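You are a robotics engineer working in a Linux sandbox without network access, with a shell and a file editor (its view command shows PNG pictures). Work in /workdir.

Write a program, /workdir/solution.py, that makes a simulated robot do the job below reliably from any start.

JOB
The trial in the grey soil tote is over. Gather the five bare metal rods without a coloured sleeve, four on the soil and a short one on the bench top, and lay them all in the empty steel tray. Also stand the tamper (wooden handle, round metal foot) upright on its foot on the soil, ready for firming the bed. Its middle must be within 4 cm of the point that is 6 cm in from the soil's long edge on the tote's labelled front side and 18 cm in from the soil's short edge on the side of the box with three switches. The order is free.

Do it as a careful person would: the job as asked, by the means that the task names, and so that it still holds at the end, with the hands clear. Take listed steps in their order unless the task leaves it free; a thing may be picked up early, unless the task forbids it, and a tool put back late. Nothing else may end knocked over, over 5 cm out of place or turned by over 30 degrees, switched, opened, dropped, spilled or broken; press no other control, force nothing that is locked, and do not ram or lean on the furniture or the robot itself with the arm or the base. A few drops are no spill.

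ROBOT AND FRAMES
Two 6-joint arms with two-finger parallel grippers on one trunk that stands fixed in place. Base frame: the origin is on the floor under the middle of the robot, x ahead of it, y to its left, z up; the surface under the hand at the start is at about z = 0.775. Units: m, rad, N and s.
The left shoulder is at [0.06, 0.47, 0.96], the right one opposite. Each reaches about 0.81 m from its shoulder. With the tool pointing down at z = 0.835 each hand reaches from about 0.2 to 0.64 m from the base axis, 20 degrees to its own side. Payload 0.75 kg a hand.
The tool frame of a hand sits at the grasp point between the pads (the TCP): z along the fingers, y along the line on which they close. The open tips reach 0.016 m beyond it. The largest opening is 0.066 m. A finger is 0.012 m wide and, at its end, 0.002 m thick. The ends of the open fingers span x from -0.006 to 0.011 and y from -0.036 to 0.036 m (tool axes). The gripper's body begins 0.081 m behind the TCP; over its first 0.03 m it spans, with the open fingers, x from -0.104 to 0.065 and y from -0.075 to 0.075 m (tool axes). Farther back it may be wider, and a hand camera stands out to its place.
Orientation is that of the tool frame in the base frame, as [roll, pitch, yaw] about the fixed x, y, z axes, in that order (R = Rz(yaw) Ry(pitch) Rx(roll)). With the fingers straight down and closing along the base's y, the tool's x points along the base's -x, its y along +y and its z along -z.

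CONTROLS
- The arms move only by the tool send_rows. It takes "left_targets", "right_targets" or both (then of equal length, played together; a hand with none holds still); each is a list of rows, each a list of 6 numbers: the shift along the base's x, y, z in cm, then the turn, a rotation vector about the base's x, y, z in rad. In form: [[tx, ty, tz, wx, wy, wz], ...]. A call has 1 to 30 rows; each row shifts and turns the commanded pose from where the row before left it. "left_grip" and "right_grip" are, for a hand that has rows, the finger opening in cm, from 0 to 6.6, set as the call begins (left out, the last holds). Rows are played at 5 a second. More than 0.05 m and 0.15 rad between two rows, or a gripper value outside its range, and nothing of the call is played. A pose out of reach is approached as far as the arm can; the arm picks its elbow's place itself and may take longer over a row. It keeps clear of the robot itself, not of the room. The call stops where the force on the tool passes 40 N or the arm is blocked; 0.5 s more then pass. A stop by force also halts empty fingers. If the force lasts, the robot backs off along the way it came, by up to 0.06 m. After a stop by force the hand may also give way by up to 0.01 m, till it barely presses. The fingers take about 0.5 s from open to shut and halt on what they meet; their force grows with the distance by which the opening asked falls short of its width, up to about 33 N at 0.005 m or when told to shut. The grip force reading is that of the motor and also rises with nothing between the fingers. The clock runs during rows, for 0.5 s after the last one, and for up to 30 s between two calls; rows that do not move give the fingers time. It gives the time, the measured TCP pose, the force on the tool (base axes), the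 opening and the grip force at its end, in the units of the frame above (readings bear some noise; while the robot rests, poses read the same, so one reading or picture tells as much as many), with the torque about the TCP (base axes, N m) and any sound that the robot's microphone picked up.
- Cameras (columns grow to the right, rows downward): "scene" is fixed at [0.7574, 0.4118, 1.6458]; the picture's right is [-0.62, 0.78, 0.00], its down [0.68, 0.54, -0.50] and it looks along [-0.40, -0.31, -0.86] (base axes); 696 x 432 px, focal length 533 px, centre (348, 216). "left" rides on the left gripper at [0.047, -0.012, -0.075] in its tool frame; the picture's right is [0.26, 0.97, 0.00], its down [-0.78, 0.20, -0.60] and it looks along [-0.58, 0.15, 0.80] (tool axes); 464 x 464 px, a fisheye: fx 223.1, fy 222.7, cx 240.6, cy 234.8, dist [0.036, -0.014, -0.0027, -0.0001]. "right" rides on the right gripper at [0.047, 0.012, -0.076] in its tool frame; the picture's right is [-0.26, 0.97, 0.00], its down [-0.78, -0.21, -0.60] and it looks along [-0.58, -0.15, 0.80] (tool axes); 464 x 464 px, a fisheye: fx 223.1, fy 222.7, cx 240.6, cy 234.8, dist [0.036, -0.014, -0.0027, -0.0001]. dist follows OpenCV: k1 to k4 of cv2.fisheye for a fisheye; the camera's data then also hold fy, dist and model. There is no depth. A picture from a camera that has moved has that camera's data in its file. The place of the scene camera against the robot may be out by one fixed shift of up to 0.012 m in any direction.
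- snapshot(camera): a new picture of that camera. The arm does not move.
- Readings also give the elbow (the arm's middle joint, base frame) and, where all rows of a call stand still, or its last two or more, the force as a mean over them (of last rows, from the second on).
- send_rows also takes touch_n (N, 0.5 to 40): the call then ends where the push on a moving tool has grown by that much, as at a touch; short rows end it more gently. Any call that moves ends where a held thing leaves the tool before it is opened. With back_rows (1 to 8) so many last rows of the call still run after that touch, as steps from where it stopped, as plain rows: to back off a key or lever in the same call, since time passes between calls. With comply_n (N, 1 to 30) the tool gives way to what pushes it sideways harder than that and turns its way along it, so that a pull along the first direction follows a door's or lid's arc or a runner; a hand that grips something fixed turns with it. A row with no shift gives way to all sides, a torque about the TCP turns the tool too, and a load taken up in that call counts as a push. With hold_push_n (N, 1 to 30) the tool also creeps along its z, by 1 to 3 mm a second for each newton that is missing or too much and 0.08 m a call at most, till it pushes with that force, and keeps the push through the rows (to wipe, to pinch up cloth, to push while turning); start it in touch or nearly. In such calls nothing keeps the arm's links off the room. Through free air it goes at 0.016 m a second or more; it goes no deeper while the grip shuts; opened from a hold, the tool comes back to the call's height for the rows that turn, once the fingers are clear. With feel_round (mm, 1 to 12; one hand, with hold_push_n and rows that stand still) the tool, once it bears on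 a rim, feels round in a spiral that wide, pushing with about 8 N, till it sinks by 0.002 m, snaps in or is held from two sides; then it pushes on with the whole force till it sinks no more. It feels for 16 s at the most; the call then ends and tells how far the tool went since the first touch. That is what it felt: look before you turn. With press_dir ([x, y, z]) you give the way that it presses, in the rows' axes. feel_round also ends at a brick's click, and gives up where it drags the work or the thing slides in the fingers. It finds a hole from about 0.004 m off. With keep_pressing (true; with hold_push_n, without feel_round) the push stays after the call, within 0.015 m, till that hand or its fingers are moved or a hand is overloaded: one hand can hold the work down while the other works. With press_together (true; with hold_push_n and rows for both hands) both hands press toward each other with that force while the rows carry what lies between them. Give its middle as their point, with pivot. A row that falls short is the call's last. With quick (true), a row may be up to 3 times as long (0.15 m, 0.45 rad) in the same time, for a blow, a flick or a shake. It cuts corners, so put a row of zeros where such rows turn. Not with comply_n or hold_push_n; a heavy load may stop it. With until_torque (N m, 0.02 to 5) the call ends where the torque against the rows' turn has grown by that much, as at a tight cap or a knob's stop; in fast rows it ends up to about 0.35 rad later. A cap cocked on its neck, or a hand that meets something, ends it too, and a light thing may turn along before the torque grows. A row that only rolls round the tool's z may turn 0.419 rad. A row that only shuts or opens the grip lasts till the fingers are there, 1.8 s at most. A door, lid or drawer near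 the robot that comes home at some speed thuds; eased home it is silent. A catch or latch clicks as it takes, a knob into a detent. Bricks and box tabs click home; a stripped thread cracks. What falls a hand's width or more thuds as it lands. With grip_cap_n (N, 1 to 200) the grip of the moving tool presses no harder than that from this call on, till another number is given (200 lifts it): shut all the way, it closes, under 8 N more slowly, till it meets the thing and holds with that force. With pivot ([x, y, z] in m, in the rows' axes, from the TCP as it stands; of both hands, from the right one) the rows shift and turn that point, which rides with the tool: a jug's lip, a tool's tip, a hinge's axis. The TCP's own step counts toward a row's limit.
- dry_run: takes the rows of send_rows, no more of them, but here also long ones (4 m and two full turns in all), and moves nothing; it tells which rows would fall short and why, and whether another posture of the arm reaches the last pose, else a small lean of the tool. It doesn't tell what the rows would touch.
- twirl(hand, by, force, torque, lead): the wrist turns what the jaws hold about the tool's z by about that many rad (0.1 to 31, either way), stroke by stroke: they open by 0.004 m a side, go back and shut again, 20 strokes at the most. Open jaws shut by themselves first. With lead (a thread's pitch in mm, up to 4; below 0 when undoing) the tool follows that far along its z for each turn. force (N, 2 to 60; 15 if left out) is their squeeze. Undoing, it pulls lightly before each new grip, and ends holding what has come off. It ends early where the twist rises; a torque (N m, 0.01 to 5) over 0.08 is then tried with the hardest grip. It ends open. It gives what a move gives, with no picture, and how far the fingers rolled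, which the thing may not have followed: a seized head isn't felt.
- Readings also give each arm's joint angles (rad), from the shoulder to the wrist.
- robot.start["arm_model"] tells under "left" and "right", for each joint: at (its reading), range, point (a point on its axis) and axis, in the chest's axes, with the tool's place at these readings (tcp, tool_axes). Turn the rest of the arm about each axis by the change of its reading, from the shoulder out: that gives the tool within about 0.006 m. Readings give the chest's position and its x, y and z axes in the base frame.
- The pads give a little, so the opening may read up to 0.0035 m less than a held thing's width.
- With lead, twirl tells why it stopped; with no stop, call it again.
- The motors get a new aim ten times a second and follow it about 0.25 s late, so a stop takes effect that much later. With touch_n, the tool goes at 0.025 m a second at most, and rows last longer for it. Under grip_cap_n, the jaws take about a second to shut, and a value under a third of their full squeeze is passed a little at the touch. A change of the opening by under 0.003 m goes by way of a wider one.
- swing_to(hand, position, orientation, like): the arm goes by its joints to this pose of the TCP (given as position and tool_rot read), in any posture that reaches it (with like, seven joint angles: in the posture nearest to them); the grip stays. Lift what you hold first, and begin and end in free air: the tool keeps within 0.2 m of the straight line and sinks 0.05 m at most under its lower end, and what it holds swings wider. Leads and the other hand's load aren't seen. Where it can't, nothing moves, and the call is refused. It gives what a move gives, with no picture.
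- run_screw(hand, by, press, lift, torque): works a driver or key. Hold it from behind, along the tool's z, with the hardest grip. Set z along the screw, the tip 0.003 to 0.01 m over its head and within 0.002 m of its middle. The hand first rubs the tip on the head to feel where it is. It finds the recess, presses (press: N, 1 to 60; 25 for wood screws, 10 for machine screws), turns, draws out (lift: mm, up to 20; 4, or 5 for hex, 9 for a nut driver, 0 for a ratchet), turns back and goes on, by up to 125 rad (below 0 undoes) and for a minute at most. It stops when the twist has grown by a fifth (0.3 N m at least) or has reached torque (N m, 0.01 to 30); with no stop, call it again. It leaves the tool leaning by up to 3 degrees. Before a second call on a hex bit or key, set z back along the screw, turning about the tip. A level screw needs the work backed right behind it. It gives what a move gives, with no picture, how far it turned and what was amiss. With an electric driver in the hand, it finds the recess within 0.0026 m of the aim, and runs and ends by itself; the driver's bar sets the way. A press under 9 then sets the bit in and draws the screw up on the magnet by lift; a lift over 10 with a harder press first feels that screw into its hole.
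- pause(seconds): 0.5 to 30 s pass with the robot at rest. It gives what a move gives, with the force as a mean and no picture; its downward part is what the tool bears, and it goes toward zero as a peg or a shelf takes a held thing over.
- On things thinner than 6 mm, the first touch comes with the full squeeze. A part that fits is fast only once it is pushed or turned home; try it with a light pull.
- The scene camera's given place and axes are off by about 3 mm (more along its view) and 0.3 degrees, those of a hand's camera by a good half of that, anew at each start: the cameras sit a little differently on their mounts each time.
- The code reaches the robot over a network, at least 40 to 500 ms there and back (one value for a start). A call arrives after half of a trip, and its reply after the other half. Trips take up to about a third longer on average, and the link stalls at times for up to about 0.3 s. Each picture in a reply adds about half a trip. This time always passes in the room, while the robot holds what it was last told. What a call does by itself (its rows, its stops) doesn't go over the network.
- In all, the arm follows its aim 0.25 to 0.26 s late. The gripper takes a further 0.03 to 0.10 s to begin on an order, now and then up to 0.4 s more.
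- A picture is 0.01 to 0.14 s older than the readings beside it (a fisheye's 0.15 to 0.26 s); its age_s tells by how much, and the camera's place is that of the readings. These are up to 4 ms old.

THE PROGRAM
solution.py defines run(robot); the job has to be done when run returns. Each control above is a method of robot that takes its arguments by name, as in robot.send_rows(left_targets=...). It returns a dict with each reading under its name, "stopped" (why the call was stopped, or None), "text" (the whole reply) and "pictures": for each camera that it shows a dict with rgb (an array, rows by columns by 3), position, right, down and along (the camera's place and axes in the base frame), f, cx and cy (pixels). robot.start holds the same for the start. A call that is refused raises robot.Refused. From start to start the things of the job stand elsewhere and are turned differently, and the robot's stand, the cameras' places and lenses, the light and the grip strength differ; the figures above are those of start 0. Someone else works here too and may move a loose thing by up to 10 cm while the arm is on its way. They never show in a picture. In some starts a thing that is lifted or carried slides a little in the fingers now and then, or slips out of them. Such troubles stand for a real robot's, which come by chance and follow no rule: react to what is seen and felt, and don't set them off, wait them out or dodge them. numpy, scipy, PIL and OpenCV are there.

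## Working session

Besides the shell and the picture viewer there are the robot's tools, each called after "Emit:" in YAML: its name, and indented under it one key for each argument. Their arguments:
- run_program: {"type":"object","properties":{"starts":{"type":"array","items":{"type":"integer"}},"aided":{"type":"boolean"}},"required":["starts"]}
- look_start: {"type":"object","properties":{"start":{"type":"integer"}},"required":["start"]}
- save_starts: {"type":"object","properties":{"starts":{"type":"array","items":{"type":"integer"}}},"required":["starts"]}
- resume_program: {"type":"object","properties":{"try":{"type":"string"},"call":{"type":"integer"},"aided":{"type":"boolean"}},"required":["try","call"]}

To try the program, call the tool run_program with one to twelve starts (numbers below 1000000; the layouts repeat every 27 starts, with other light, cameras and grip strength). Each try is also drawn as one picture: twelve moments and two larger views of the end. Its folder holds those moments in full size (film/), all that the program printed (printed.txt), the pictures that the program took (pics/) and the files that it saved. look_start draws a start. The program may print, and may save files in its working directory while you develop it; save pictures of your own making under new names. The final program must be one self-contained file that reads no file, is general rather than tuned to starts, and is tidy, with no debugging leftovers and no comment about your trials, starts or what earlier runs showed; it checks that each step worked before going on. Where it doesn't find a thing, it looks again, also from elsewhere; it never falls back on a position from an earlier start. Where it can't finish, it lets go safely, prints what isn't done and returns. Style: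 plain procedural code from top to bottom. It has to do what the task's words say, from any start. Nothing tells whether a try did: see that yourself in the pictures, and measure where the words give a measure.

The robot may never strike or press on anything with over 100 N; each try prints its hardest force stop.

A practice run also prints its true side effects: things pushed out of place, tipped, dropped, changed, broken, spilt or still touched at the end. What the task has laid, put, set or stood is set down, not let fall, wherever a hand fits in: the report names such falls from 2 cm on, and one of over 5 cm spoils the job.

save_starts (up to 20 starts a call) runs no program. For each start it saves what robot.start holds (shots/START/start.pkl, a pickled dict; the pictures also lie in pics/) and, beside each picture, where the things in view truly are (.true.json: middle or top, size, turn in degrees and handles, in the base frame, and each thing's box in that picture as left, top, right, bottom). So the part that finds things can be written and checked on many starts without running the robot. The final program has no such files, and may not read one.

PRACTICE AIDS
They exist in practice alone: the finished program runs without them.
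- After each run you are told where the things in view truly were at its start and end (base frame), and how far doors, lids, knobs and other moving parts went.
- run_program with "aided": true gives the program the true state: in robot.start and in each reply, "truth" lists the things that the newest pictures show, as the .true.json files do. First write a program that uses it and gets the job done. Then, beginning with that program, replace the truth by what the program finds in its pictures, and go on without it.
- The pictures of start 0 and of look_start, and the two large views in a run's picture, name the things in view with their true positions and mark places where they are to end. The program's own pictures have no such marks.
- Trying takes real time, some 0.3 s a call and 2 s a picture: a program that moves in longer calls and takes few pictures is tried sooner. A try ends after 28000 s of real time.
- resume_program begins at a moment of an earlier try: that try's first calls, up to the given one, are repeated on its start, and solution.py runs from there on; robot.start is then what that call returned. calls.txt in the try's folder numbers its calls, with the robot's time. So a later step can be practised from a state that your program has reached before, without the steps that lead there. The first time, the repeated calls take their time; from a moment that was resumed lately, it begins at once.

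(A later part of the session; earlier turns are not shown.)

```bash
cd /workdir && cat src/f_arm.py src/g_plan.py
```

```text
# ---------------------------------------------------------------- the arms

def tool_axes(poses):
    return Rotation.from_euler('ZXY', poses[..., 3:] * [1, 1, -1]).as_matrix() * [-1, 1, -1]


def bearing(arm, points):
    offset = points[..., :2] - SHOULDER[arm['side']][:2]
    return np.arctan2(offset[..., 1], offset[..., 0])


def within_turn(arm, points, yaw):
    """The same yaw, counted the way that the wrist can turn to it."""
    return bearing(arm, points) + wrap(yaw - bearing(arm, points))


def posture(arm, poses):
    """For true poses: the distance from shoulder to wrist, and the wrist's three joint angles."""
    axes = tool_axes(poses)
    wrist = poses[..., :3] - HAND_LENGTH * axes[..., 2] - arm['wrist_offset']
    to_wrist = wrist - SHOULDER[arm['side']]
    reach = np.linalg.norm(to_wrist, axis=-1)
    at_wrist = np.arccos(np.clip((reach ** 2 + FOREARM ** 2 - UPPER_ARM ** 2) / (2 * reach * FOREARM), -1, 1))
    dip = at_wrist - np.arcsin(to_wrist[..., 2] / reach)
    forearm = Rotation.from_euler('yz', np.stack([dip, bearing(arm, wrist)], -1)).as_matrix()
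    hand = np.swapaxes(forearm, -1, -2) @ axes
    return (reach, np.arctan2(hand[..., 1, 2], -hand[..., 2, 2]), np.arccos(np.clip(hand[..., 0, 2], -1, 1)),
            np.arctan2(hand[..., 0, 1], -hand[..., 0, 0]))


def strain(arm, poses):
    """How awkward poses are for the arm: 0 when easy, over 1 when not to be relied on."""
    reach, swivel, bend, spin = posture(arm, poses)
    limits = [(reach - EASY_REACH) / (FULL_REACH - EASY_REACH), (0.325 - reach) / 0.06, (np.abs(swivel) - 1.6) / 0.6,
              (0.55 - bend) / 0.25, (bend - 1.95) / 0.15, (np.abs(spin) - 2.6) / 0.3]
    return np.clip(np.maximum.reduce(limits), 0, None)


def take_readings(arm, reply):
    """Note a reply's readings, and the hand's true pose by the shift and the wrist's slack that were last seen."""
    side = arm['side']
    position = np.array(reply[side + '_position'], float)
    read_axes = Rotation.from_euler('xyz', reply[side + '_tool_rot']).as_matrix()
    forearm = unit(position - HAND_LENGTH * read_axes[:, 2] - reply[side + '_elbow'])
    hinges = np.c_[forearm, unit(np.cross(forearm, read_axes[:, 2])), read_axes[:, 2]]
    axes = Rotation.from_rotvec(hinges @ arm['slack']).as_matrix() @ read_axes
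    yaw, roll, pitch = Rotation.from_matrix(axes * [-1, 1, -1]).as_euler('ZXY') * [1, 1, -1]
    arm.update(read_position=position, read_axes=read_axes, hinges=hinges,
               pose=np.r_[position + arm['offset'], within_turn(arm, position, yaw), roll, pitch],
               wrist_offset=arm['offset'] - HAND_LENGTH * (axes - read_axes)[:, 2],
               gap=reply[side + '_finger_gap'], bearing_force=reply[side + '_contact_force'][2])


def between(start, goal, shares):
    """Poses on the way from one pose to another.  The hand's lean changes evenly in the room, whatever its yaw does."""
    poses = start + shares[:, None] * (goal - start)
    ends = tool_axes(np.array([start, goal]))[..., 2]
    pointing = ends[0] + shares[:, None] * (ends[1] - ends[0])
    poses[:, 4] = np.arctan2((pointing[:, :2] * across(poses[:, 3])).sum(-1), -pointing[:, 2])
    poses[:, 5] = np.arcsin((unit(pointing)[:, :2] * heading(poses[:, 3])).sum(-1))
    return poses


def steps_of(poses):
    """The shifts and turns from each pose to the next."""
    axes = tool_axes(poses)
    return np.diff(poses[:, :3], axis=0), Rotation.from_matrix(axes[1:] @ np.swapaxes(axes[:-1], 1, 2)).as_rotvec()


def rows_through(poses, pace):
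    """Rows that lead through these poses at about pace metres a row, easing in and out."""
    path = np.vstack([poses[:1]] + [between(a, b, np.linspace(0.05, 1, 20)) for a, b in zip(poses, poses[1:])])
    shifts, turns = [np.linalg.norm(steps, axis=1) for steps in steps_of(path)]
    effort = np.r_[0, np.cumsum(np.maximum(shifts / pace, turns / min(0.12, 5 * pace)) + 1e-9)]
    share = np.linspace(0, 1, int(effort[-1]) + 2)
    moments = effort[-1] * (0.7 * share + 0.15 * (1 - np.cos(np.pi * share)))
    shifts, turns = steps_of(np.array([np.interp(moments, effort, column) for column in path.T]).T)
    return np.c_[100 * shifts, turns].tolist()


def play(robot, arm, rows, grip=None, **options):
    """Send rows.  Tells whether they all ran, with the load still in the hand."""
    if grip is not None:
        options[arm['side'] + '_grip'] = 100 * float(np.clip(grip, 0, WIDE_OPEN))
    for first in range(0, len(rows), 30):
        reply = robot.send_rows(**{arm['side'] + '_targets': rows[first:first + 30]}, **options)
        take_readings(arm, reply)
        dev_move(arm, reply, rows, options)  # DEV
        if arm['load'] and (arm['gap'] < 0.006 or 'left the tool' in str(reply['stopped'])):
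            print('The load slipped out of the fingers.')
            arm.update(load=[], slipped=True)
            return False
        if reply['stopped']:
            return False
    return True


def glide(robot, arm, goals, pace=0.03, grip=None):
    """Move from where the hand is through these poses.  Tells whether it ran to the end."""
    return play(robot, arm, rows_through(np.array([arm['pose'], *goals]), pace) + [STILL], grip)


def set_fingers(robot, arm, gap):
    """Open or shut the fingers.  A stop by force halts them and takes the strain off the arm, so they get a second go."""
    return any(play(robot, arm, [STILL] * 2, gap) for _ in range(2))


def settle(robot, arm, goal, level, height, grip=None):
    """Move to a pose and make up for what the soft joints leave undone.  Tells whether the hand got there."""
    stops = 0
    for _ in range(5):
        miss = goal - arm['pose']
        if (np.linalg.norm(miss[:2]) < level and abs(miss[2]) < height and np.abs(miss[3:]).max() < 0.03 + 4 * level
                and (grip is None or abs(arm['gap'] - grip) < 0.003)):
            return True
        stops += not glide(robot, arm, [goal], 0.018, grip)
        if stops > 1 or arm['slipped']:
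            return False
    miss = goal - arm['pose']
    return np.linalg.norm(miss[:2]) < level + 0.004 and abs(miss[2]) < height + 0.01


def travel(robot, arm, world, goal, grip=None, may_lean=1.0):
    """Go over everything to a pose in free air, making sure of the height first.  Tells whether the hand got there."""
    pace = 0.025 if arm['load'] else 0.035
    for _ in range(3):
        way = plan_way(arm, world, goal, may_lean)
        done, going = 0, True
        for stop in (0, np.argmax(way[:, 2] > way[:, 2].max() - 0.01)):
            if going and stop >= done and way[stop, 2] > arm['pose'][2] + 0.01:
                going = glide(robot, arm, way[done:stop + 1], pace) and settle(robot, arm, way[stop], 0.02, 0.015)
                done = stop + 1
        if going and glide(robot, arm, [*way[done:], goal], pace, grip) and settle(robot, arm, goal, 0.012, 0.015):
            return True
        if arm['slipped']:
            break
    return False


def sink(robot, arm, goal):
    """Go down to a pose, or till the fingertips bear on something.  Gives how far above the pose the hand stays."""
    for _ in range(3):
        before = arm['pose'][2]
        ran = glide(robot, arm, [goal], 0.01)
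        if not ran or arm['pose'][2] < goal[2] + 0.004 or arm['bearing_force'] > 9 or before - arm['pose'][2] < 0.002:
            break
    return arm['pose'][2] - goal[2]


def touch_down(robot, arm, z):
    """Let the hand sink gently till it bears on something, at about height z if nothing is in the way."""
    for _ in range(3):
        before = arm['pose'][2]
        count = int(np.clip((before - z) / 0.003, 0, 20)) + 6
        if not play(robot, arm, [STILL] * count, hold_push_n=6, press_dir=[0, 0, -1]):
            return False
        if arm['pose'][2] < z + 0.002 or before - arm['pose'][2] < 0.002:
            break
    return True


def hand_picture(robot, arm, world):
    """Look through the hand's camera and learn from the picture where the hand truly is."""
    reply = robot.pause(seconds=PICTURE_AGE)
    take_readings(arm, reply)
    picture = prepared(robot.snapshot(camera=arm['side'])['pictures'][arm['side']], arm['cast'])
    eye, hand_axes = (picture['position'] - arm['read_position']) @ arm['read_axes'], tool_axes(arm['pose'])
    picture.update(position=arm['pose'][:3] + hand_axes @ eye, axes=picture['axes'] @ arm['read_axes'] @ hand_axes.T,
                   hand_axes=hand_axes, eye_in_hand=eye, gap=arm['gap'], located=False)
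    for centre, radius in arm['load']:
        pixel = project(picture, arm['pose'][:3] + hand_axes @ centre)
        size = 1.15 * picture['f'] * np.arcsin(min((radius + 0.003) / np.linalg.norm(centre - eye), 1))
        cv2.circle(picture['lit'], tuple(int(value) for value in pixel), int(size), 0, -1)
    found = register(picture, world['scene'], world['tote'], 0.025 if arm['located'] else 0.06)
    if found is not None:
        picture = dict(found, located=True)
        turn = Rotation.from_matrix(picture['hand_axes'] @ arm['read_axes'].T).as_rotvec()
        arm.update(offset=picture['position'] - picture['hand_axes'] @ eye - arm['read_position'],
                   slack=np.linalg.solve(arm['hinges'], turn), located=True)
        take_readings(arm, reply)
    dev_look(arm, picture, world, found is not None)  # DEV
    return picture


# ---------------------------------------------------------------- choosing poses

def wires(corners, ends):
    """Points on the edges of a prism in tool axes: corners (x, z), and for each corner its two ends in y."""
    faces = [np.c_[np.array(corners)[:, 0], np.broadcast_to(y, len(corners)), np.array(corners)[:, 1]] for y in ends]
    pairs = [pair for face in faces for pair in zip(face, np.roll(face, 1, axis=0))] + list(zip(*faces))
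    return np.vstack([np.linspace(a, b, 1 + int(np.linalg.norm(b - a) / 0.008), endpoint=False) for a, b in pairs])


def finger_points(gap):
    thickness = np.interp(np.array(FINGER)[:, 1], [-0.064, 0.016], [0.038, 0.003])
    return np.vstack([wires(FINGER, (side * gap / 2, side * (gap / 2 + thickness))) for side in (-1, 1)])


def body_points():
    return np.vstack([wires(corners, (-half, half)) for corners, half in HAND_PARTS])


def placed(poses, points):
    return poses[:, None, :3] + points @ np.swapaxes(tool_axes(poses), 1, 2)


def beside_or_over(level, height):
    """Distance from a column, given the level distance from its side and the height over its top."""
    return np.hypot(np.maximum(level, 0), np.maximum(height, 0)) + np.minimum(np.maximum(level, height), 0)


def room_at(points, world):
    """Least distance of each set of points from the tote's walls, the tray's rim, the tamper and the robot's body."""
    z = points[..., 2]
    wall = np.maximum(outside(points, world['tote'], TOTE_RIM), -outside(points, world['tote'], TOTE_MOUTH))
    rim = np.abs(outside(points, world['tray'], TRAY_RIM) + 0.003) - 0.003
    room = np.minimum.reduce([beside_or_over(wall, z - RIM), beside_or_over(rim, z - TRAY_TOP),
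                              beside_or_over(points[..., 0] - PLINTH_FRONT, z - PLINTH_TOP)])
    if world['tamper'] is not None:
        for centre, radius in tamper_balls(world['tamper'])[::2]:
            level = np.linalg.norm(points[..., :2] - centre[:2], axis=-1)
            room = np.minimum(room, beside_or_over(level - radius, z - centre[2] - radius - 0.008))
    return room.min(-1)


def ground_under(points, world):
    in_tote = outside(points, world['tote'], TOTE_MOUTH) < 0
    return np.where(in_tote, SOIL, np.where(outside(points, world['tray'], TRAY_RIM) < 0, TRAY_FLOOR, BENCH))


def crowding(poses, world, gap):
    """How tight the room is for the hand at these poses: 0 when free, over 1 when it may touch something."""
    body, fingers = placed(poses, body_points()), placed(poses, finger_points(gap))
    body_room = np.minimum(room_at(body, world), (body[..., 2] - ground_under(body, world)).min(-1) - 0.006)
    return np.clip(np.maximum((0.02 - body_room) / 0.016, 1 - room_at(fingers, world) / 0.012), 0, None)


def grid(*axes):
    return [values.ravel() for values in np.meshgrid(*axes, indexing='ij')]


def penalty(level):
    """Cost of a strain or a crowding: slight while well under 1, forbidding beyond."""
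    return np.clip(level, 0, None) ** 2 + FORBIDDEN * (level > 1)


def cheapest(poses, costs, world, gap):
    """The best of the poses and its cost.  Their crowding is worked out for the promising ones only."""
    order = np.argsort(costs)
    best, best_cost = order[0], np.inf
    for first in range(0, len(order), 200):
        chosen = order[first:first + 200]
        if costs[chosen[0]] >= min(best_cost, FORBIDDEN):
            break
        totals = costs[chosen] + penalty(crowding(poses[chosen], world, gap))
        if totals.min() < best_cost:
            best, best_cost = chosen[np.argmin(totals)], totals.min()
    return poses[best], best_cost


def above(poses, height):
    return poses + [0, 0, height, 0, 0, 0]


def drawn_back(pose, height):
    """The pose this much higher from which the open fingers come down without sweeping along the line they close on."""
    closing = tool_axes(pose)[:, 1]
    way = UP - closing[2] * closing
    return pose + np.r_[height * way / way[2], 0, 0, 0]


def reach_cost(arm, poses, lift):
    return penalty(np.maximum(strain(arm, poses), strain(arm, above(poses, lift))))


def raised(arm, pose, z, may_lean):
    """The pose above this one at height z, leaning as much more as the arm needs to get there."""
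    roll, pitch = grid(np.linspace(-0.45, 0.45, 19) * may_lean, np.linspace(-0.4, 0.4, 17) * may_lean)
    poses = np.r_[pose[:2], z, pose[3:]] + np.c_[np.zeros((len(roll), 4)), roll, pitch]
    return poses[np.argmin(strain(arm, poses) ** 2 + roll ** 2 + 1.5 * pitch ** 2)]


def poses_at_rod(arm, spots, ground, yaw, roll, pitch):
    """Poses with the pads round a rod's axis at these spots and the lowest fingertip on the ground."""
    poses = np.c_[spots, np.zeros(len(spots)), within_turn(arm, spots, yaw), roll, pitch]
    poses[:, :2] -= (tool_axes(poses) @ PAD)[:, :2]
    tips = np.array([[x, y, z] for x, z in FINGER if z > 0 for y in (-0.012, 0.012)])
    poses[:, 2] = ground - placed(poses, tips)[..., 2].min(-1)
    return poses


def rod_lines(middles, yaw, length):
    return middles[:, None] + np.linspace(-0.5, 0.5, 9)[:, None] * length * heading(yaw)[:, None]


def spacing(lines, rods):
    """Least level distance of each set of points from the axes of these rods."""
    return np.min([rod_distance(lines, rod).min(-1) for rod in rods] + [np.ones(len(lines))], axis=0)


def misses_near(world, side, spot):
    """The grasps with which a hand has failed at this spot."""
    return [grasp for hand, place, grasp in world['misses'] if hand == side and np.linalg.norm(place[:2] - spot[:2]) < 0.025]


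def tried_cost(arm, world, spot, poses):
    """The cost of poses for being like those that have failed at this spot."""
    return sum(2 * np.exp(-(((poses[:, 3:] - grasp[3:]) / 0.15) ** 2).sum(1)) for grasp in misses_near(world, arm['side'], spot))


def neighbours(world, rod):
    return [other for other in world['loose'] + world['laid'] if not same_rod(other, rod)]


def plan_rod_grasp(arm, world, rod, opening, near=None):
    """The pose in which to grip a rod, near its middle and clear of its head, and the cost of that pose."""
    flip, shift, roll, lean = grid([0, 1], np.linspace(-0.012, 0.036, 13), np.linspace(-0.45, 0.45, 11),
                                   np.linspace(-0.9, 0.9, 37))
    spots = rod['place'][:2] + shift[:, None] * heading(rod['place'][2])
    poses = poses_at_rod(arm, spots, rod['ground'], rod['place'][2] + np.pi * flip, roll, np.where(flip, -lean, lean))
    clear_of_head = 0.06 - rod['length'] / 2 + 0.016 * np.tan(np.clip(lean, 0, None))
    tips = spots[:, None] + np.array([[-0.5], [0.5]]) * opening * across(rod['place'][2])
    costs = (1.5 * reach_cost(arm, poses, 0.06) + lean ** 2 + 5 * roll ** 2 + (shift / 0.03) ** 2
             + (np.maximum(clear_of_head - shift, 0) / 0.008) ** 2 + 0.03 * (poses[:, 3] - bearing(arm, spots)) ** 2
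             + 2 * np.clip((0.014 - spacing(tips, neighbours(world, rod))) / 0.008, 0, 1.2) ** 2
             + tried_cost(arm, world, rod['place'], poses))
    if near is not None:
        costs += 3 * (np.abs(poses[:, 3] - near[3]) > 1)
    return cheapest(poses, costs, world, opening)


def bench_spots(world):
    """Free spots on the bench in front of the tote, and the cost of leaving a thing there for the left hand."""
    back, aside = grid(np.arange(0.1, 0.28, 0.03), np.arange(-0.27, 0.31, 0.03))
    spots = to_world(np.c_[-TOTE_RIM[0] - back, aside], world['tote'])
    room = np.minimum.reduce([outside(spots, world['tray'], TRAY_RIM), to_local(spots, world['edge'])[:, 0],
                              spacing(spots[:, None], world['loose'])])
    for centre, radius in tamper_balls(world['tamper']) if world['tamper'] else []:
        room = np.minimum(room, np.linalg.norm(spots - centre[:2], axis=1) - radius - 0.02)
    far = np.linalg.norm(spots - SHOULDER['left'][:2], axis=1)
    costs = DETOUR + np.clip((far - 0.52) / 0.07, 0, None) ** 2 + np.clip((0.11 - room) / 0.04, 0, None) ** 2
    return spots[room > 0.065], costs[room > 0.065]


def tray_spots(world, length):
    """Middles and yaws with which a rod fits into the tray, and their costs.  The tray fills from its near end."""
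    tray = world['tray']
    quarter, along, aside = grid(range(4), np.linspace(-0.108, 0.108, 55), np.linspace(-0.06, 0.06, 9))
    middles, yaw = to_world(np.c_[along, aside], tray), tray[2] + quarter * np.pi / 2
    lines = rod_lines(middles, yaw, length)
    fill = np.sign(heading(tray[2]) @ [0.5, -1])
    costs = (penalty((0.026 + outside(lines, tray, TRAY_BASE).max(-1)) / 0.018)
             + 3 * np.clip((0.048 - spacing(lines, world['laid'] + world['loose'])) / 0.026, 0, 1.2) ** 2
             + 4 * (0.11 + fill * along)
             + np.where(quarter % 2, (aside / 0.03) ** 2 + 0.5 * (wrap(along, 0.048) / 0.024) ** 2, 2))
    return [values[costs < FORBIDDEN] for values in (middles, yaw, costs)]


def plan_lay(arm, world, held):
    """The pose in which to lay the held rod into the tray or, failing that, on the bench, and the cost of that pose."""
    spots, detour = bench_spots(world)
    spot, quarter = grid(np.arange(len(spots)), range(4))
    plans, regrip = [], DETOUR * (arm['side'] == 'left')
    for ground, (middles, yaw, fit) in ((TRAY_FLOOR, tray_spots(world, held['length'])),
                                        (BENCH, (spots[spot], quarter * np.pi / 2 - 0.8, detour[spot] + regrip))):
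        if len(middles) and not any(cost < DETOUR + regrip for _, cost in plans):
            k, roll, ease = grid(np.arange(len(middles)), np.linspace(-0.3, 0.3, 5), [0, 0.1, 0.2, 0.3])
            poses = poses_at_rod(arm, middles[k] + held['shift'] * heading(yaw[k]), ground, yaw[k], roll,
                                 held['pitch'] - np.sign(held['pitch']) * ease)
            costs = (fit[k] + reach_cost(arm, poses, 0.1) + 3 * roll ** 2 + 8 * ease ** 2
                     + 0.08 * (poses[:, 3] - bearing(arm, poses)) ** 2)
            plans.append(cheapest(poses, costs, world, ROD_OPENING + 0.006))
    return min(plans, key=lambda plan: plan[1])


def tamper_goal(world):
    return np.r_[to_world(TAMPER_GOAL, world['tote']), SOIL]


def plan_standing(arm, world, foot, pitch):
    """The pose in which to stand the held tamper at its goal or, failing that, on the bench, and the cost of that pose.

    foot is the place of its foot in tool axes, pitch the hand's pitch with which it hangs upright.
    """
    spots, detour = bench_spots(world)
    feet, fit = np.vstack([tamper_goal(world), np.c_[spots, np.full(len(spots), BENCH)]]), np.r_[0, detour]
    k, turn, ease = grid(np.arange(len(feet)), np.linspace(-2.7, 2.7, 37), [0, 0.12, 0.24])
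    poses = np.c_[feet[k], bearing(arm, feet[k]) + turn, 0 * turn, pitch - np.sign(pitch) * ease]
    poses[:, :3] += FOOT_RADIUS * np.sin(ease)[:, None] * UP - tool_axes(poses) @ foot
    return cheapest(poses, fit[k] + reach_cost(arm, poses, 0.08) + 0.2 * turn ** 2 + 30 * ease ** 2, world, WIDE_OPEN)


def plan_tamper_grasp(arm, world):
    """The pose in which to grip the tamper's handle so that it can then be stood up, and the cost of that pose."""
    tamper, rest = world['tamper'], dict(world, tamper=None)
    if tamper['lying']:
        way, height, roll, lean = grid([1, -1], HANDLE_GRIP - np.array([0, 0.017, 0.034]), np.linspace(-0.4, 0.4, 9),
                                       np.linspace(0.2, 1.1, 10))
        yaw = within_turn(arm, tamper['foot'], np.arctan2(way * tamper['axis'][1], way * tamper['axis'][0]))
        pitch, upright, costs = -way * lean, way * (LYING_SLANT - lean), 3 * roll ** 2
    else:
        height, turn, pitch = grid([HANDLE_GRIP], np.linspace(-1.2, 1.2, 17), np.linspace(0.2, 1.2, 11))
        yaw, roll, upright, costs = bearing(arm, tamper['foot']) + turn, 0 * turn, pitch, turn ** 2
    poses = np.c_[tamper['foot'] + height[:, None] * tamper['axis'], yaw, roll, pitch]
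    poses[:, :3] -= tool_axes(poses) @ HANDLE_PAD
    poses[:, 2] += np.maximum(tamper['ground'] - placed(poses, finger_points(0.04))[..., 2].min(-1), 0)
    costs = (costs + 1.5 * reach_cost(arm, poses, 0.07) + 0.5 * pitch ** 2 + tried_cost(arm, world, tamper['foot'], poses)
             + penalty(crowding(poses, rest, HANDLE_OPENING if tamper['lying'] else WIDE_OPEN)))
    for length, angle in set(zip(height[costs < FORBIDDEN], upright[costs < FORBIDDEN])):
        foot = HANDLE_PAD + length * np.array([np.sin(angle), 0, np.cos(angle)])
        costs[(height == length) & (upright == angle)] += plan_standing(arm, rest, foot, angle)[1]
    return poses[np.argmin(costs)], costs.min()


def plan_way(arm, world, goal, may_lean):
    """Poses along the lowest way to a goal on which the hand and its load pass well over everything."""
    points = np.vstack([body_points()[::3], finger_points(WIDE_OPEN)[::3]]
                       + [centre + radius * np.vstack([np.eye(3), -np.eye(3)]) for centre, radius in arm['load']])
    length = np.linalg.norm((goal - arm['pose'])[:2]) + 0.1 * np.linalg.norm((goal - arm['pose'])[3:])
    shares = np.linspace(0, 1, 2 + int(length / 0.035))
    line = between(arm['pose'], goal, shares)
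    slopes = np.maximum(length * (np.abs(shares[:, None] - shares) - shares[1]), 0)
    way = line
    for _ in range(12):
        way = np.array([raised(arm, pose, z, may_lean) for pose, z in zip(line, way[:, 2])])
        hand = placed(way, points)
        room = np.minimum(room_at(hand, world), (hand[..., 2] - ground_under(hand, world)).min(-1) - 0.01)
        if room.min() > HEADROOM - 0.004:
            break
        wanted = np.where(room < HEADROOM, way[:, 2] + np.minimum(HEADROOM + 0.004 - room, 0.04), 0)
        way[:, 2] = np.maximum(way[:, 2], (wanted - slopes).max(axis=1))
    return way


def view_pose(arm, spot, z, yaws):
    """A pose from which the hand's camera looks down on a spot, as nearly from above it as the arm gets with ease."""
    yaw, back = grid(yaws, np.linspace(0, 0.4, 21))
    spots = spot[:2] + 0.04 * heading(yaw) - back[:, None] * heading(bearing(arm, spot))
    poses = np.c_[spots, 0 * yaw + z, within_turn(arm, spots, yaw), 0 * yaw, 0 * yaw - 0.1]
    return poses[np.argmin(4 * strain(arm, poses) ** 2 + (back / 0.06) ** 2 + 0.3 * np.abs(poses[:, 3]))]
```

```bash
cd /workdir && cat src/h_job.py src/x_dev.py; cat build.sh summ.sh lk.py ed.py
```

```text
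# ---------------------------------------------------------------- looking round

def merged(old, new):
    """A rod by its newer sighting, with the ends that this one doesn't show taken from the older."""
    place, ends_seen = new['place'].copy(), list(new['ends_seen'])
    if not all(ends_seen) and np.cos(place[2] - old['place'][2]) < 0 and old['length'] > new['length']:
        place[2] += np.pi
        ends_seen.reverse()
    was = to_local(old['place'], place)[0] + np.array([-0.5, 0.5]) * old['length']
    ends = np.array([-0.5, 0.5]) * new['length']
    ends = np.where(ends_seen, ends, [min(ends[0], was[0]), max(ends[1], was[1])])
    place[:2] += ends.mean() * heading(place[2])
    return dict(new, place=place, length=ends[1] - ends[0], ends_seen=ends_seen,
                strength=max(old['strength'], new['strength']))


def mismatch(one, other):
    """How far apart two sightings of a rod are: under 1 if it may just have rolled a little."""
    turn = wrap(one['place'][2] - other['place'][2], np.pi)
    return np.linalg.norm(np.r_[to_local(one['place'], other['place']), turn] / [0.07, 0.03, 0.35])


def same_rod(one, other):
    return (min(rod_distance(one['place'], other), rod_distance(other['place'], one)) < 0.012
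            and abs(wrap(one['place'][2] - other['place'][2], np.pi)) < 0.25)


def sure(rod):
    """Whether a sighting is long and clear enough to be nothing but a rod."""
    return rod['length'] > 0.075 and rod['strength'] > 0.72


def rods_missing(world):
    return ROD_COUNT - len(world['laid']) - sum(sure(rod) for rod in world['loose'])


def see_tray(world, picture):
    """Bring the place of the tray and of what lies in it up to date.  Tells whether the picture shows the tray."""
    old = world['tray']
    tray, quality = find_tray(picture, world['tote'], old) if old is not NOWHERE else (old, 0)
    if quality < 0.4:
        tray, quality = max((tray, quality), find_tray(picture, world['tote']), key=lambda found: found[1])
    log('   tray', np.round(tray, 3), round(quality, 2))  # DEV
    tray[2] = old[2] + wrap(tray[2] - old[2], np.pi)
    moved = np.linalg.norm(tray[:2] - old[:2]) > 0.025 or abs(tray[2] - old[2]) > 0.15
    if quality < (0.36 if moved and old is not NOWHERE else 0.3):
        return False
    if moved or picture['located']:
        world['tray'] = tray
        for rod in world['laid'] + [rod for rod in world['loose'] if rod['ground'] == TRAY_FLOOR]:
            rod['place'] = np.r_[to_world(to_local(rod['place'], old), tray), rod['place'][2] + tray[2] - old[2]]
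    return True


def see_laid_rods(world, picture):
    """Follow the laid rods to where they have rolled.  Gives the other rods in the tray, which nobody set down there."""
    found, laid = find_laid_rods(picture, world), world['laid']
    misses = np.array([[mismatch(old, new) for new in found] for old in laid]).reshape(len(laid), len(found))
    pairs = {i: j for i, j in zip(*linear_sum_assignment(np.minimum(misses, 1))) if misses[i, j] < 1}
    for i, rod in enumerate(laid):
        rod['seen'] = i in pairs
        if rod['seen'] and picture['located']:
            rod['place'] = found[pairs[i]]['place']
    log('   in tray', [dev_rod(rod) for rod in found], [rod['seen'] for rod in laid])  # DEV
    return [rod for j, rod in enumerate(found) if j not in pairs.values()]


def add_loose(world, rod, located):
    log('   rod', dev_rod(rod))  # DEV
    known = [other for other in world['loose'] if same_rod(rod, other) or not located and mismatch(rod, other) < 1]
    if not known:
        world['loose'].append(rod)
    elif located:
        known[0].update(merged(known[0], rod))


def search_areas(world, picture):
    """The middle and the half sizes of the area on each ground in which a picture is searched."""
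    front = to_world(np.array([-TOTE_RIM[0] - 0.2, 0.0]), world['tote'])
    if 'hand_axes' in picture:
        return {SOIL: (world['tote'][:2], (0.2, 0.29)), BENCH: ((front[0], picture['position'][1]), (0.22, 0.3))}
    return {SOIL: (world['tote'][:2], (0.2, 0.29)), BENCH: (front, (0.22, 0.44))}


def see_tamper(world, picture, areas):
    """Bring the tamper's place up to date.  Tells whether the picture shows it in one of these areas."""
    tamper = max((find_tamper(picture, world['tote'], ground, *area) for ground, area in areas.items()),
                 key=lambda found: found['quality'])
    log('   tamper', dev_tamper(tamper), tamper['ground'], round(float(tamper['quality']), 2))  # DEV
    if tamper['quality'] > 0.44:
        world['tamper'] = tamper
    return tamper['quality'] > 0.44


def take_in(world, picture):
    """Add what a picture shows of the things that are still sought."""
    areas = search_areas(world, picture)
    if 'tray' in world['sought'] and see_tray(world, picture):
        world['sought'].remove('tray')
    if 'tamper' in world['sought'] and see_tamper(world, picture, areas):
        world['sought'].remove('tamper')
    for ground, area in areas.items():
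        for rod in find_rods(picture, world, ground, *area, 0.0015):
            if all(rod['ends_seen']) or abs(to_local(rod['place'], world['tote'])[1]) < 0.4:
                add_loose(world, rod, picture['located'])
    if 'tray' not in world['sought'] and np.linalg.norm(picture['position'][:2] - world['tray'][:2]) < (0.2 if 'hand_axes' in picture else 9):
        strays = see_laid_rods(world, picture)
        if rods_missing(world) > 0:
            for rod in [rod for rod in strays if rod['strength'] > 0.45]:
                add_loose(world, rod, picture['located'])
    while rods_missing(world) < 0 and not all(rod['seen'] for rod in world['laid']):
        world['laid'].pop(max(i for i, rod in enumerate(world['laid']) if not rod['seen']))


def park(robot, arm, world):
    if np.linalg.norm(arm['pose'][:3] - PARKED[arm['side']][:3]) > 0.05:
        travel(robot, arm, world, PARKED[arm['side']], WIDE_OPEN)


def free_hand(robot, arms, world, side):
    """The arm of this side, with the other one out of its way."""
    park(robot, arms['right' if side == 'left' else 'left'], world)
    return arms[side]


def look_at(robot, arm, world, spot, z=1.05, yaws=np.linspace(-1.5, 1.5, 13)):
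    travel(robot, arm, world, view_pose(arm, spot, z, yaws), None if arm['load'] else WIDE_OPEN)
    return hand_picture(robot, arm, world)


def scene_picture(robot):
    raw = robot.snapshot(camera='scene')['pictures']['scene']
    return dict(prepared(raw, colour_cast(raw)), located=True)


def survey(robot, arms, world):
    """With the hands out of the way, find everything anew.  What the scene camera misses, the hands' cameras seek."""
    for arm in arms.values():
        park(robot, arm, world)
    world.update(scene=scene_picture(robot), loose=[], sought={'tray', 'tamper'})
    take_in(world, world['scene'])
    lookouts = [(side, to_world(np.array(spot), world['tote'])) for side, spot in LOOKOUTS]
    for side, spot in [('left', world['tray'])] * (world['tray'] is not NOWHERE) + lookouts:
        if world['sought'] or rods_missing(world) > 0:
            take_in(world, look_at(robot, free_hand(robot, arms, world, side), world, spot))


# ---------------------------------------------------------------- picking up and setting down

def pad_place(pose):
    return pose[:2] + (tool_axes(pose) @ PAD)[:2]


def close_on(robot, arm, grasp, hover, narrowest, widest):
    """From above a pose, go down and grip.  Unless the fingers meet something that wide, they let go and rise again."""
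    gripped = False
    if settle(robot, arm, drawn_back(grasp, hover), 0.002, 0.007) and sink(robot, arm, drawn_back(grasp, -0.003)) < 0.013:
        opening = arm['gap']
        log('   down', np.round(1000 * (arm['pose'] - grasp), 1))  # DEV
        gripped = set_fingers(robot, arm, 0) and narrowest < arm['gap'] < widest
        if not gripped:
            set_fingers(robot, arm, opening)
    if not gripped:
        glide(robot, arm, [drawn_back(arm['pose'], 0.06)], 0.015)
    return gripped


def take_load(arm, balls):
    axes = tool_axes(arm['pose'])
    arm['load'] = [((centre - arm['pose'][:3]) @ axes, radius) for centre, radius in balls]


def let_go(robot, arm, opening):
    """Take the pressure off, open the fingers by this much and draw them away."""
    arm['load'] = []
    play(robot, arm, [[0, 0, 0.3, 0, 0, 0]])
    play(robot, arm, [[0, 0, 0.1, 0, 0, 0]] * 3, arm['gap'] + opening)
    glide(robot, arm, [drawn_back(arm['pose'], 0.07)], 0.018)


def set_down(robot, arm, pose, opening, slack):
    """From above a pose, lower the load till it rests there and let go.  Tells whether that was done."""
    if settle(robot, arm, above(pose, 0.03), 0.004, 0.008) and touch_down(robot, arm, pose[2]):
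        log('   down', np.round(1000 * (arm['pose'] - pose), 1))  # DEV
        if arm['pose'][2] < pose[2] + slack:
            let_go(robot, arm, opening)
            return True
    if arm['load']:
        glide(robot, arm, [above(arm['pose'], 0.05)], 0.015)
    return False


def put_back(robot, arm, world, grasp):
    """Set a load that can't be delivered down where it was taken from, or else right where the hand is."""
    if arm['load'] and travel(robot, arm, world, above(grasp, 0.06), may_lean=0.5):
        set_down(robot, arm, grasp, 0.03, 0.05)
    if arm['load']:
        touch_down(robot, arm, BENCH)
        let_go(robot, arm, 0.03)


def whole(rod):
    """The rod, with an end that was hidden put where a rod of the usual length would have it."""
    extra = max(ROD_LENGTH - rod['length'], 0) * (not all(rod['ends_seen']))
    shift = extra / 2 * (int(rod['ends_seen'][0]) - int(rod['ends_seen'][1]))
    return dict(rod, place=rod['place'] + np.r_[shift * heading(rod['place'][2]), 0], length=rod['length'] + extra)


def opening_for(world, rod):
    """The fingers' opening for a rod: wider where its neighbours leave room."""
    room = spacing(rod_lines(rod['place'][None, :2], rod['place'][2:], 0.06), neighbours(world, rod))[0]
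    return float(np.clip(2 * room - 0.06, ROD_OPENING, ROD_OPENING + 0.007))


def see_rod_again(robot, arm, world, rod, grasp):
    """Go near a rod and look at it.  Gives where it is now, or None."""
    if rod['ground'] == TRAY_FLOOR:
        picture = look_at(robot, arm, world, world['tray'], 1.0)
        if not see_tray(world, picture):
            return None
        found = [new for new in see_laid_rods(world, picture) if picture['located'] and mismatch(new, rod) < 1] + [rod]
    elif travel(robot, arm, world, raised(arm, drawn_back(grasp, 0.095), grasp[2] + 0.095, 1.0), WIDE_OPEN):
        picture = hand_picture(robot, arm, world)
        found = find_rods(picture, world, rod['ground'], rod['place'][:2], (0.13, 0.13), 0.001)
        found = [new for new in found if (sure(new) or mismatch(new, rod) < 1)
                 and not any(mismatch(new, other) < mismatch(new, rod) for other in neighbours(world, rod))]
        found.sort(key=lambda new: mismatch(new, rod))
    else:
        return None
    log('   again', [dev_rod(r) for r in found])  # DEV
    return (merged(rod, found[0]) if mismatch(found[0], rod) < 1 else found[0]) if found else None


def pick_rod(robot, arm, world, rod, grasp):
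    """Grip a rod and lift it.  Gives how it lies in the hand, or None."""
    for _ in range(3):
        seen = see_rod_again(robot, arm, world, rod, grasp)
        if seen is None:
            return None
        rod.update(seen)
        opening, before = opening_for(world, rod), grasp
        grasp, cost = plan_rod_grasp(arm, world, whole(rod), opening, before)
        log('   grasp', np.round(grasp, 3), round(cost, 2), dev_rod(rod))  # DEV
        if cost >= FORBIDDEN:
            return None
        if np.linalg.norm(grasp[:2] - before[:2]) < 0.025 and abs(grasp[3] - before[3]) < 0.3:
            break
    else:
        return None
    if rod['ground'] == TRAY_FLOOR and not travel(robot, arm, world, above(grasp, 0.08)):
        return None
    widest = 0.028 if misses_near(world, arm['side'], rod['place']) or rod['ground'] == TRAY_FLOOR else 0.02
    if not (settle(robot, arm, drawn_back(grasp, 0.05), 0.006, 0.012, opening)
            and close_on(robot, arm, grasp, 0.026, 0.01, widest)):
        return None
    world['loose'] = [other for other in world['loose'] if other is not rod]
    rod, pose = whole(rod), arm['pose']
    shift = (pad_place(pose) - rod['place'][:2]) @ heading(pose[3])
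    line = rod_lines((pad_place(pose) - shift * heading(pose[3]))[None], pose[3:4], rod['length'] - 0.02)[0]
    take_load(arm, [(np.r_[spot, rod['ground'] + ROD_AXIS], 0.013) for spot in line])
    near_wall = rod['ground'] == SOIL and outside(line, world['tote'], TOTE_MOUTH).max() > -0.035
    glide(robot, arm, [pose + np.r_[near_wall * 0.008 * unit(world['tote'][:2] - pose[:2]), 0.055, 0, 0, 0]], 0.015)
    return dict(length=max(rod['length'], 0.11), shift=shift, pitch=pose[5], grasp=pose)


def move_rod(robot, arm, world, rod, grasp):
    """Carry a rod into the tray.  Tells whether it was then seen there."""
    held = pick_rod(robot, arm, world, rod, grasp)
    if held is None:
        return False
    for attempt in range(3):
        if not arm['load']:
            return False
        lay, cost = plan_lay(arm, world, held)
        if outside(lay, world['tray'], TRAY_RIM) < 0:
            picture = look_at(robot, arm, world, world['tray'], 1.0 + 0.03 * attempt, lay[3:4])
            if arm['slipped'] or not see_tray(world, picture):
                continue
            lay, cost = plan_lay(arm, world, held)
        log('   lay', np.round(lay, 3), round(cost, 2))  # DEV
        if (cost < FORBIDDEN and travel(robot, arm, world, above(lay, 0.075))
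                and set_down(robot, arm, lay, 0.02, 0.014 + 0.012 * attempt)):
            if outside(lay, world['tray'], TRAY_RIM) > 0:
                return False
            middle = pad_place(lay) - held['shift'] * heading(lay[3])
            world['laid'].append(dict(place=np.r_[middle, lay[3]], length=held['length'], seen=False))
            picture = look_at(robot, arm, world, world['tray'], 1.02)
            if see_tray(world, picture):
                see_laid_rods(world, picture)
            return world['laid'][-1]['seen']
    put_back(robot, arm, world, held['grasp'])
    return False


def tamper_in_place(world):
    tamper = world['tamper']
    return (tamper is not None and 'tamper' not in world['sought'] and not tamper['lying']
            and np.linalg.norm(tamper['foot'] - tamper_goal(world)) < 0.025)


def handle_place(tamper):
    return tamper['foot'] + HANDLE_GRIP * tamper['axis']


def pick_tamper(robot, arm, world, grasp):
    """Grip the tamper's handle and lift it.  Gives how it hangs in the hand, or None."""
    for _ in range(4):
        before = world['tamper']
        standoff = drawn_back(grasp, 0.09 if before['lying'] else 0.05) - np.r_[0.055 * tool_axes(grasp)[:, 2], 0, 0, 0]
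        if not travel(robot, arm, world, standoff, WIDE_OPEN):
            return None
        area = {before['ground']: (handle_place(before)[:2], (0.12, 0.12))}
        if not see_tamper(world, hand_picture(robot, arm, world), area):
            return None
        tamper = world['tamper']
        shift = handle_place(tamper) - handle_place(before)
        if np.linalg.norm(shift) < 0.015 and tamper['axis'] @ before['axis'] > 0.98:
            break
        grasp, cost = plan_tamper_grasp(arm, world)
        log('   grasp', np.round(grasp, 3), round(cost, 2))  # DEV
        if cost >= FORBIDDEN:
            return None
    else:
        return None
    if tamper['lying']:
        set_fingers(robot, arm, HANDLE_OPENING)
    if not close_on(robot, arm, grasp + np.r_[shift, 0, 0, 0], 0.036, 0.02, 0.036):
        return None
    take_load(arm, tamper_balls(tamper))
    world['tamper'], pose = None, arm['pose']
    down = -tamper['axis'] @ tool_axes(pose)
    held = dict(foot=(tamper['foot'] - pose[:3]) @ tool_axes(pose) * [1, 0, 1], pitch=np.arctan2(down[0], down[2]), grasp=pose)
    settle(robot, arm, above(pose, 0.04), 0.02, 0.02)
    return held


def move_tamper(robot, arm, world, grasp):
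    """Stand the tamper on the soil.  Tells whether it was then seen standing at its goal."""
    held = pick_tamper(robot, arm, world, grasp)
    if held is None:
        return False
    for _ in range(3):
        if not arm['load']:
            return False
        stand, cost = plan_standing(arm, world, held['foot'], held['pitch'])
        log('   stand', np.round(stand, 3), round(cost, 2), np.round(held['foot'], 3), round(held['pitch'], 2))  # DEV
        if cost >= FORBIDDEN or not travel(robot, arm, world, above(stand, 0.07), may_lean=0.5):
            continue
        hand_picture(robot, arm, world)
        if set_down(robot, arm, stand, 0.04, 0.04):
            foot = stand[:3] + tool_axes(stand) @ held['foot']
            foot[2] = ground_under(foot, world)
            world['tamper'] = dict(foot=foot, axis=UP, ground=foot[2], lying=False)
            return see_tamper(world, hand_picture(robot, arm, world), {foot[2]: (foot[:2], (0.12, 0.12))}) and tamper_in_place(world)
    put_back(robot, arm, world, held['grasp'])
    return False


# ---------------------------------------------------------------- the job

def spot_of(thing):
    return thing['foot'] if 'foot' in thing else thing['place']


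def best_hand(arms, world, thing):
    """How to take up a rod or the tamper: cost, side, thing and grasp.  None if neither hand can."""
    ways = []
    for side, detour in (('left', 0), ('right', DETOUR)):
        misses = len(misses_near(world, side, spot_of(thing)))
        if misses < MOST_MISSES and all(way['cost'] > detour for way in ways):
            if thing is world['tamper']:
                grasp, cost = plan_tamper_grasp(arms[side], world)
            else:
                grasp, cost = plan_rod_grasp(arms[side], world, whole(thing), opening_for(world, thing))
                cost += detour
            if cost < FORBIDDEN:
                ways.append(dict(cost=cost + 2 * misses, side=side, thing=thing, grasp=grasp))
    return min(ways, key=lambda way: way['cost'], default=None)


def next_carry(arms, world):
    """What to carry next: first the rods on the soil, which cover the tamper's goal, then whatever has room round it."""
    rods = [rod for rod in world['loose'] if sure(rod) or rods_missing(world) > 0]
    rods.sort(key=lambda rod: -rod['strength'] * rod['length'])
    room = (ROD_COUNT - len(world['laid'])) * ('tray' not in world['sought'])
    ways = sorted(filter(None, [best_hand(arms, world, rod) for rod in rods[:room]]), key=lambda way: way['cost'])
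    urgent = [way for way in ways if way['thing']['ground'] != BENCH and sure(way['thing'])]
    if urgent:
        return min(urgent, key=lambda way: way['cost'] - 10 * way['thing']['place'][1])
    if 'tamper' not in world['sought'] and not tamper_in_place(world) and not (ways and ways[0]['cost'] < 1):
        ways.insert(0, best_hand(arms, world, world['tamper']))
    return next(filter(None, ways), None)


def carry(robot, arms, world, way):
    """Carry one thing.  Tells whether it was then seen in its place."""
    arm, thing = free_hand(robot, arms, world, way['side']), way['thing']
    spot, laid = spot_of(thing), len(world['laid'])
    log('STEP', way['side'], 'tamper' if thing is world['tamper'] else dev_rod(thing), np.round(way['grasp'], 3), round(way['cost'], 2))  # DEV
    if thing is world['tamper']:
        worked = move_tamper(robot, arm, world, way['grasp'])
    else:
        worked = move_rod(robot, arm, world, thing, way['grasp'])
    if not worked and not arm['slipped'] and len(world['laid']) == laid:
        world['misses'].append((way['side'], spot, way['grasp']))
    arm['slipped'] = False
    return worked


def wake(robot, side):
    """An arm's state, with the arm brought out of the scene camera's view of the bench."""
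    arm = dict(side=side, offset=np.zeros(3), slack=np.zeros(3), located=False, load=[], slipped=False,
               cast=colour_cast(robot.start['pictures'][side]))
    take_readings(arm, robot.start)
    glide(robot, arm, [PARKED[side]], 0.04, WIDE_OPEN)
    return arm


def report(world):
    undone = []
    if len(world['laid']) < ROD_COUNT:
        undone.append(f"{ROD_COUNT - len(world['laid'])} of the rods not laid in the tray")
    if not tamper_in_place(world):
        undone.append('the tamper not stood at its place on the soil')
    print('Not done: ' + '; '.join(undone) + '.' if undone else 'Done: the rods lie in the tray and the tamper stands on the soil.')


def run(robot):
    dev_start(robot)  # DEV
    arms = {side: wake(robot, side) for side in ('right', 'left')}
    scene = scene_picture(robot)
    tote, quality = find_tote(scene)
    log('   tote', np.round(tote, 3), round(quality, 2))  # DEV
    world = dict(tote=tote, edge=find_bench_edge(scene, tote), tray=NOWHERE, tamper=None, loose=[], laid=[], misses=[])
    dev_resume(robot, world, scene)  # DEV
    survey(robot, arms, world)
    surveyed = True
    for _ in range(MOST_STEPS):
        way = next_carry(arms, world)
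        if way is None and surveyed:
            break
        surveyed = way is None or not carry(robot, arms, world, way)
        if surveyed:
            log('SURVEY')  # DEV
            survey(robot, arms, world)
    for arm in arms.values():
        park(robot, arm, world)
    report(world)


DEV = dict(truth={}, count=0, prefill=True)  # DEV
def log(*words):  # DEV
    with open('log.txt', 'a') as file: print(*words, file=file)  # DEV
def dev_start(robot):  # DEV
    np.set_printoptions(suppress=True, linewidth=250)  # DEV
    if 'left' not in (robot.start.get('pictures') or {}) or 'right' not in robot.start['pictures']:  # DEV
        robot.start['pictures'] = {side: robot.snapshot(camera=side)['pictures'][side] for side in ('left', 'right')}  # DEV
    dev_truth(robot.start)  # DEV
def dev_truth(reply):  # DEV
    for t in reply.get('truth') or []:  # DEV
        if 'centre' in t and 'yaw' in t and 'tilt' in t and 'sleeved' not in t['name']:  # DEV
            now = np.r_[np.array(t['centre']) * 1000, t['yaw'], t['tilt']]  # DEV
            if t['name'] not in DEV['truth'] or np.abs(now - DEV['truth'][t['name']]).max() > 2.5:  # DEV
                DEV['truth'][t['name']] = now  # DEV
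                log('          TRUE', t['name'], now)  # DEV
def dev_rod(r):  # DEV
    return '(%.0f %.0f %.0f L%.0f w%.0f s%.2f %s g%.3f)' % (r['place'][0] * 1000, r['place'][1] * 1000, np.degrees(wrap(r['place'][2])), r['length'] * 1000, r.get('width', 0) * 1000, r.get('strength', 0), ''.join('yn'[not e] for e in r.get('ends_seen', [])), r.get('ground', 0))  # DEV
def dev_tamper(t):  # DEV
    return None if t is None else '(%s %s)' % (np.round(t['foot'] * 1000), np.round(t['axis'], 2))  # DEV
def dev_move(arm, reply, rows, options):  # DEV
    p = arm['pose']  # DEV
    log('  %5.1f %s n%d' % (reply['time'], arm['side'][0], len(rows)), np.round(p[:3] * 1000).astype(int), np.round(np.degrees(p[3:])).astype(int), 'L%.3f' % posture(arm, p)[0], 'F', np.round(reply[arm['side'] + '_contact_force']).astype(int), 'g%.1f' % (arm['gap'] * 1000), 'HP' if 'hold_push_n' in options else '', ('STOP ' + reply['stopped'][11:70]) if reply['stopped'] else '', [l for l in reply['text'].split('\n') if l and not l.startswith(('left', 'right', 'time', 'chest', 'stop'))] or '')  # DEV
    dev_truth(reply)  # DEV
def dev_look(arm, picture, world, ok):  # DEV
    import pickle  # DEV
    DEV['count'] += 1  # DEV
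    log('      look%d' % DEV['count'], 'off', np.round(arm['offset'] * 1000, 1), 'slack', np.round(np.degrees(arm['slack']), 1), DEV.get('reg'), '' if ok else 'NOT LOCATED')  # DEV
    keep = {k: v for k, v in picture.items() if k not in ('redness', 'brown', 'wood', 'log', 'lit')}  # DEV
    pickle.dump(dict(picture=keep, lit=picture['lit'] > 0.5, cast=arm['cast'], load=arm['load'], pose=arm['pose'], ok=ok, truth=dict(DEV['truth']), world={k: v for k, v in world.items() if k != 'scene'}), open('look%02d.pkl' % DEV['count'], 'wb'))  # DEV
def dev_resume(robot, world, scene):  # DEV
    if robot.start['time'] > 1 and DEV.get('prefill'):  # DEV
        see_tray(world, scene)  # DEV
        world['laid'] = [dict(rod, seen=True) for rod in find_laid_rods(scene, world)]  # DEV
        world['laid'] += [dict(place=NOWHERE.copy(), length=0.1, seen=True)] * 0  # DEV
#!/bin/bash
cd /workdir && cat src/[a-z]_*.py > ${1:-sol.py}
#!/bin/bash
for d in runs/$1_start*; do echo "== $d: $(grep -c STEP $d/log.txt) steps, $(grep -c SURVEY $d/log.txt) surveys, $(grep -c STOP $d/log.txt) stops, notloc $(grep -c 'NOT LOC' $d/log.txt), again0 $(grep -c 'again \[\]' $d/log.txt), $(grep '   tote' $d/log.txt) $(grep -hv Done: $d/printed.txt | tr '\n' ' ' | cut -c1-200)"; grep -n "STOP\|heard" $d/log.txt | cut -c1-190; done
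import pickle,glob,cv2,numpy as np,time,json
exec(open('/workdir/sol.py').read())
np.set_printoptions(suppress=True,linewidth=200,precision=3)
def folder(run): return '/workdir/runs/'+(run if isinstance(run,str) else glob.glob(f'/workdir/runs/{run:03d}_*')[0].split('/')[-1])
def load(run,k):
    d=pickle.load(open(folder(run)+f'/look{k:02d}.pkl','rb'))
    p=d['picture']; q=prepared(p,d['cast']); q.update(position=p['position'],axes=p['axes'],lit=d['lit'].astype(np.float32)); d['picture']=q
    return d
def looks(run): return sorted(int(f.split('look')[-1][:-4]) for f in glob.glob(folder(run)+'/look*.pkl'))
def scene_files(run): return sorted(glob.glob(folder(run)+'/pics/*_scene.png'))
def scene_pic(run,n=1,cast=None):
    f=scene_files(run)[n]
    j=json.load(open(f[:-3]+'json')); j['rgb']=cv2.imread(f)[...,::-1].copy()
    return prepared(j,cast or colour_cast(j))
def sub(path, old, new):
    path='/workdir/src/'+path
    s=open(path).read(); assert s.count(old)==1, (path, s.count(old), old); open(path,'w').write(s.replace(old,new))
def swap_def(path, name, new):
    import re
    path='/workdir/src/'+path
    s=open(path).read()
    m=re.search(r'^def '+name+r'\(.*?(?=^\n\n(?:def |# ---)|\Z)', s, re.S|re.M); assert m, name
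    open(path,'w').write(s[:m.start()]+new.strip('\n')+'\n'+s[m.end():])
```

```bash
cd /workdir && cat t_prof.py; echo ------; cat t_prof2.py; ls -la v/*.pkl; ls runs | tr '\n' ' '
```

```text
from lk import *
import sys
out=[]
def profile(p,r):
    along,side=np.linspace(-0.4,0.4,40)*r['length'],np.arange(-0.03,0.0301,0.001)
    pts=to_world(np.stack(np.meshgrid(along,side,indexing='ij'),-1),r['place']); pts=np.dstack([pts,np.full(pts.shape[:2],r['ground']+ROD_AXIS)])
    px=project(p,pts); return sample(p['log'],px),sample(p['redness'],px)
for run in sorted(glob.glob('runs/%s_start*'%sys.argv[1])):
    run=run.split('/')[-1]
    d=load(run,1); pics=[(scene_pic(run,2),d['world'],d['truth'],'S')]
    for k in looks(run):
        d=load(run,k)
        if not d['load'] and d['pose'][0]>0.55 and d['pose'][2]<1: pics.append((d['picture'],d['world'],d['truth'],'H'))
    for p,w,tr,kind in pics:
        T=[t[:2]/1000 for n,t in tr.items() if 'metal rod' in n]
        for g,a in search_areas(w,p).items():
            if kind=='H' and g==BENCH: continue
            for r in find_rods(p,w,g,*a,0.0015):
                true=min(rod_distance(t,r) for t in T)<0.04
                if r['length']>0.07: out.append(dict(run=run,kind=kind,true=true,rod=r,prof=profile(p,r)))
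pickle.dump(out,open('v/prof%s.pkl'%sys.argv[1],'wb'))
------
from lk import *
D=pickle.load(open('v/prof019.pkl','rb'))+pickle.load(open('v/prof020.pkl','rb'))
rows=[]
for kind in 'SH':
    for true in (True,False):
        E=[d for d in D if d['kind']==kind and d['true']==true]
        if true: E=sorted(E,key=lambda d:d['rod']['strength'])[:40:2]
        print(kind,true,len(E),[ '%.2f'%d['rod']['strength'] for d in E])
        ims=[cv2.resize(np.clip(np.exp(d['prof'][0])-12,0,255).astype(np.uint8),(80,160)) for d in E[:20]]
        ims+=[np.zeros((160,80,3),np.uint8)]*(20-len(ims)); rows.append(np.hstack(ims))
cv2.imwrite('v/prof.png',np.vstack(rows)[...,::-1])
-rw-r--r-- 1 agent agent 7110274 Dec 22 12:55 v/prof019.pkl
-rw-r--r-- 1 agent agent 6913902 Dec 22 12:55 v/prof020.pkl
-rw-r--r-- 1 agent agent   34271 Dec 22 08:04 v/traydata.pkl
003_start0 004_start2 005_start2 006_start2 007_start0 008_start0 008_start2 009_start2 010_start1 010_start4 010_start5 011_start10 011_start11 011_start12 011_start13 011_start14 011_start15 011_start16 011_start3 011_start6 011_start7 011_start8 011_start9 012_start16 013_start16 014_start16 015_start16 016_start16 017_start16 018_start14 019_start10 019_start13 019_start14 019_start16 019_start17 019_start18 019_start19 019_start20 019_start21 019_start4 019_start6 019_start8 020_start20 020_start22 020_start23 020_start24 020_start25 020_start26 020_start27 020_start28 020_start29 020_start30 020_start31 020_start32 
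```

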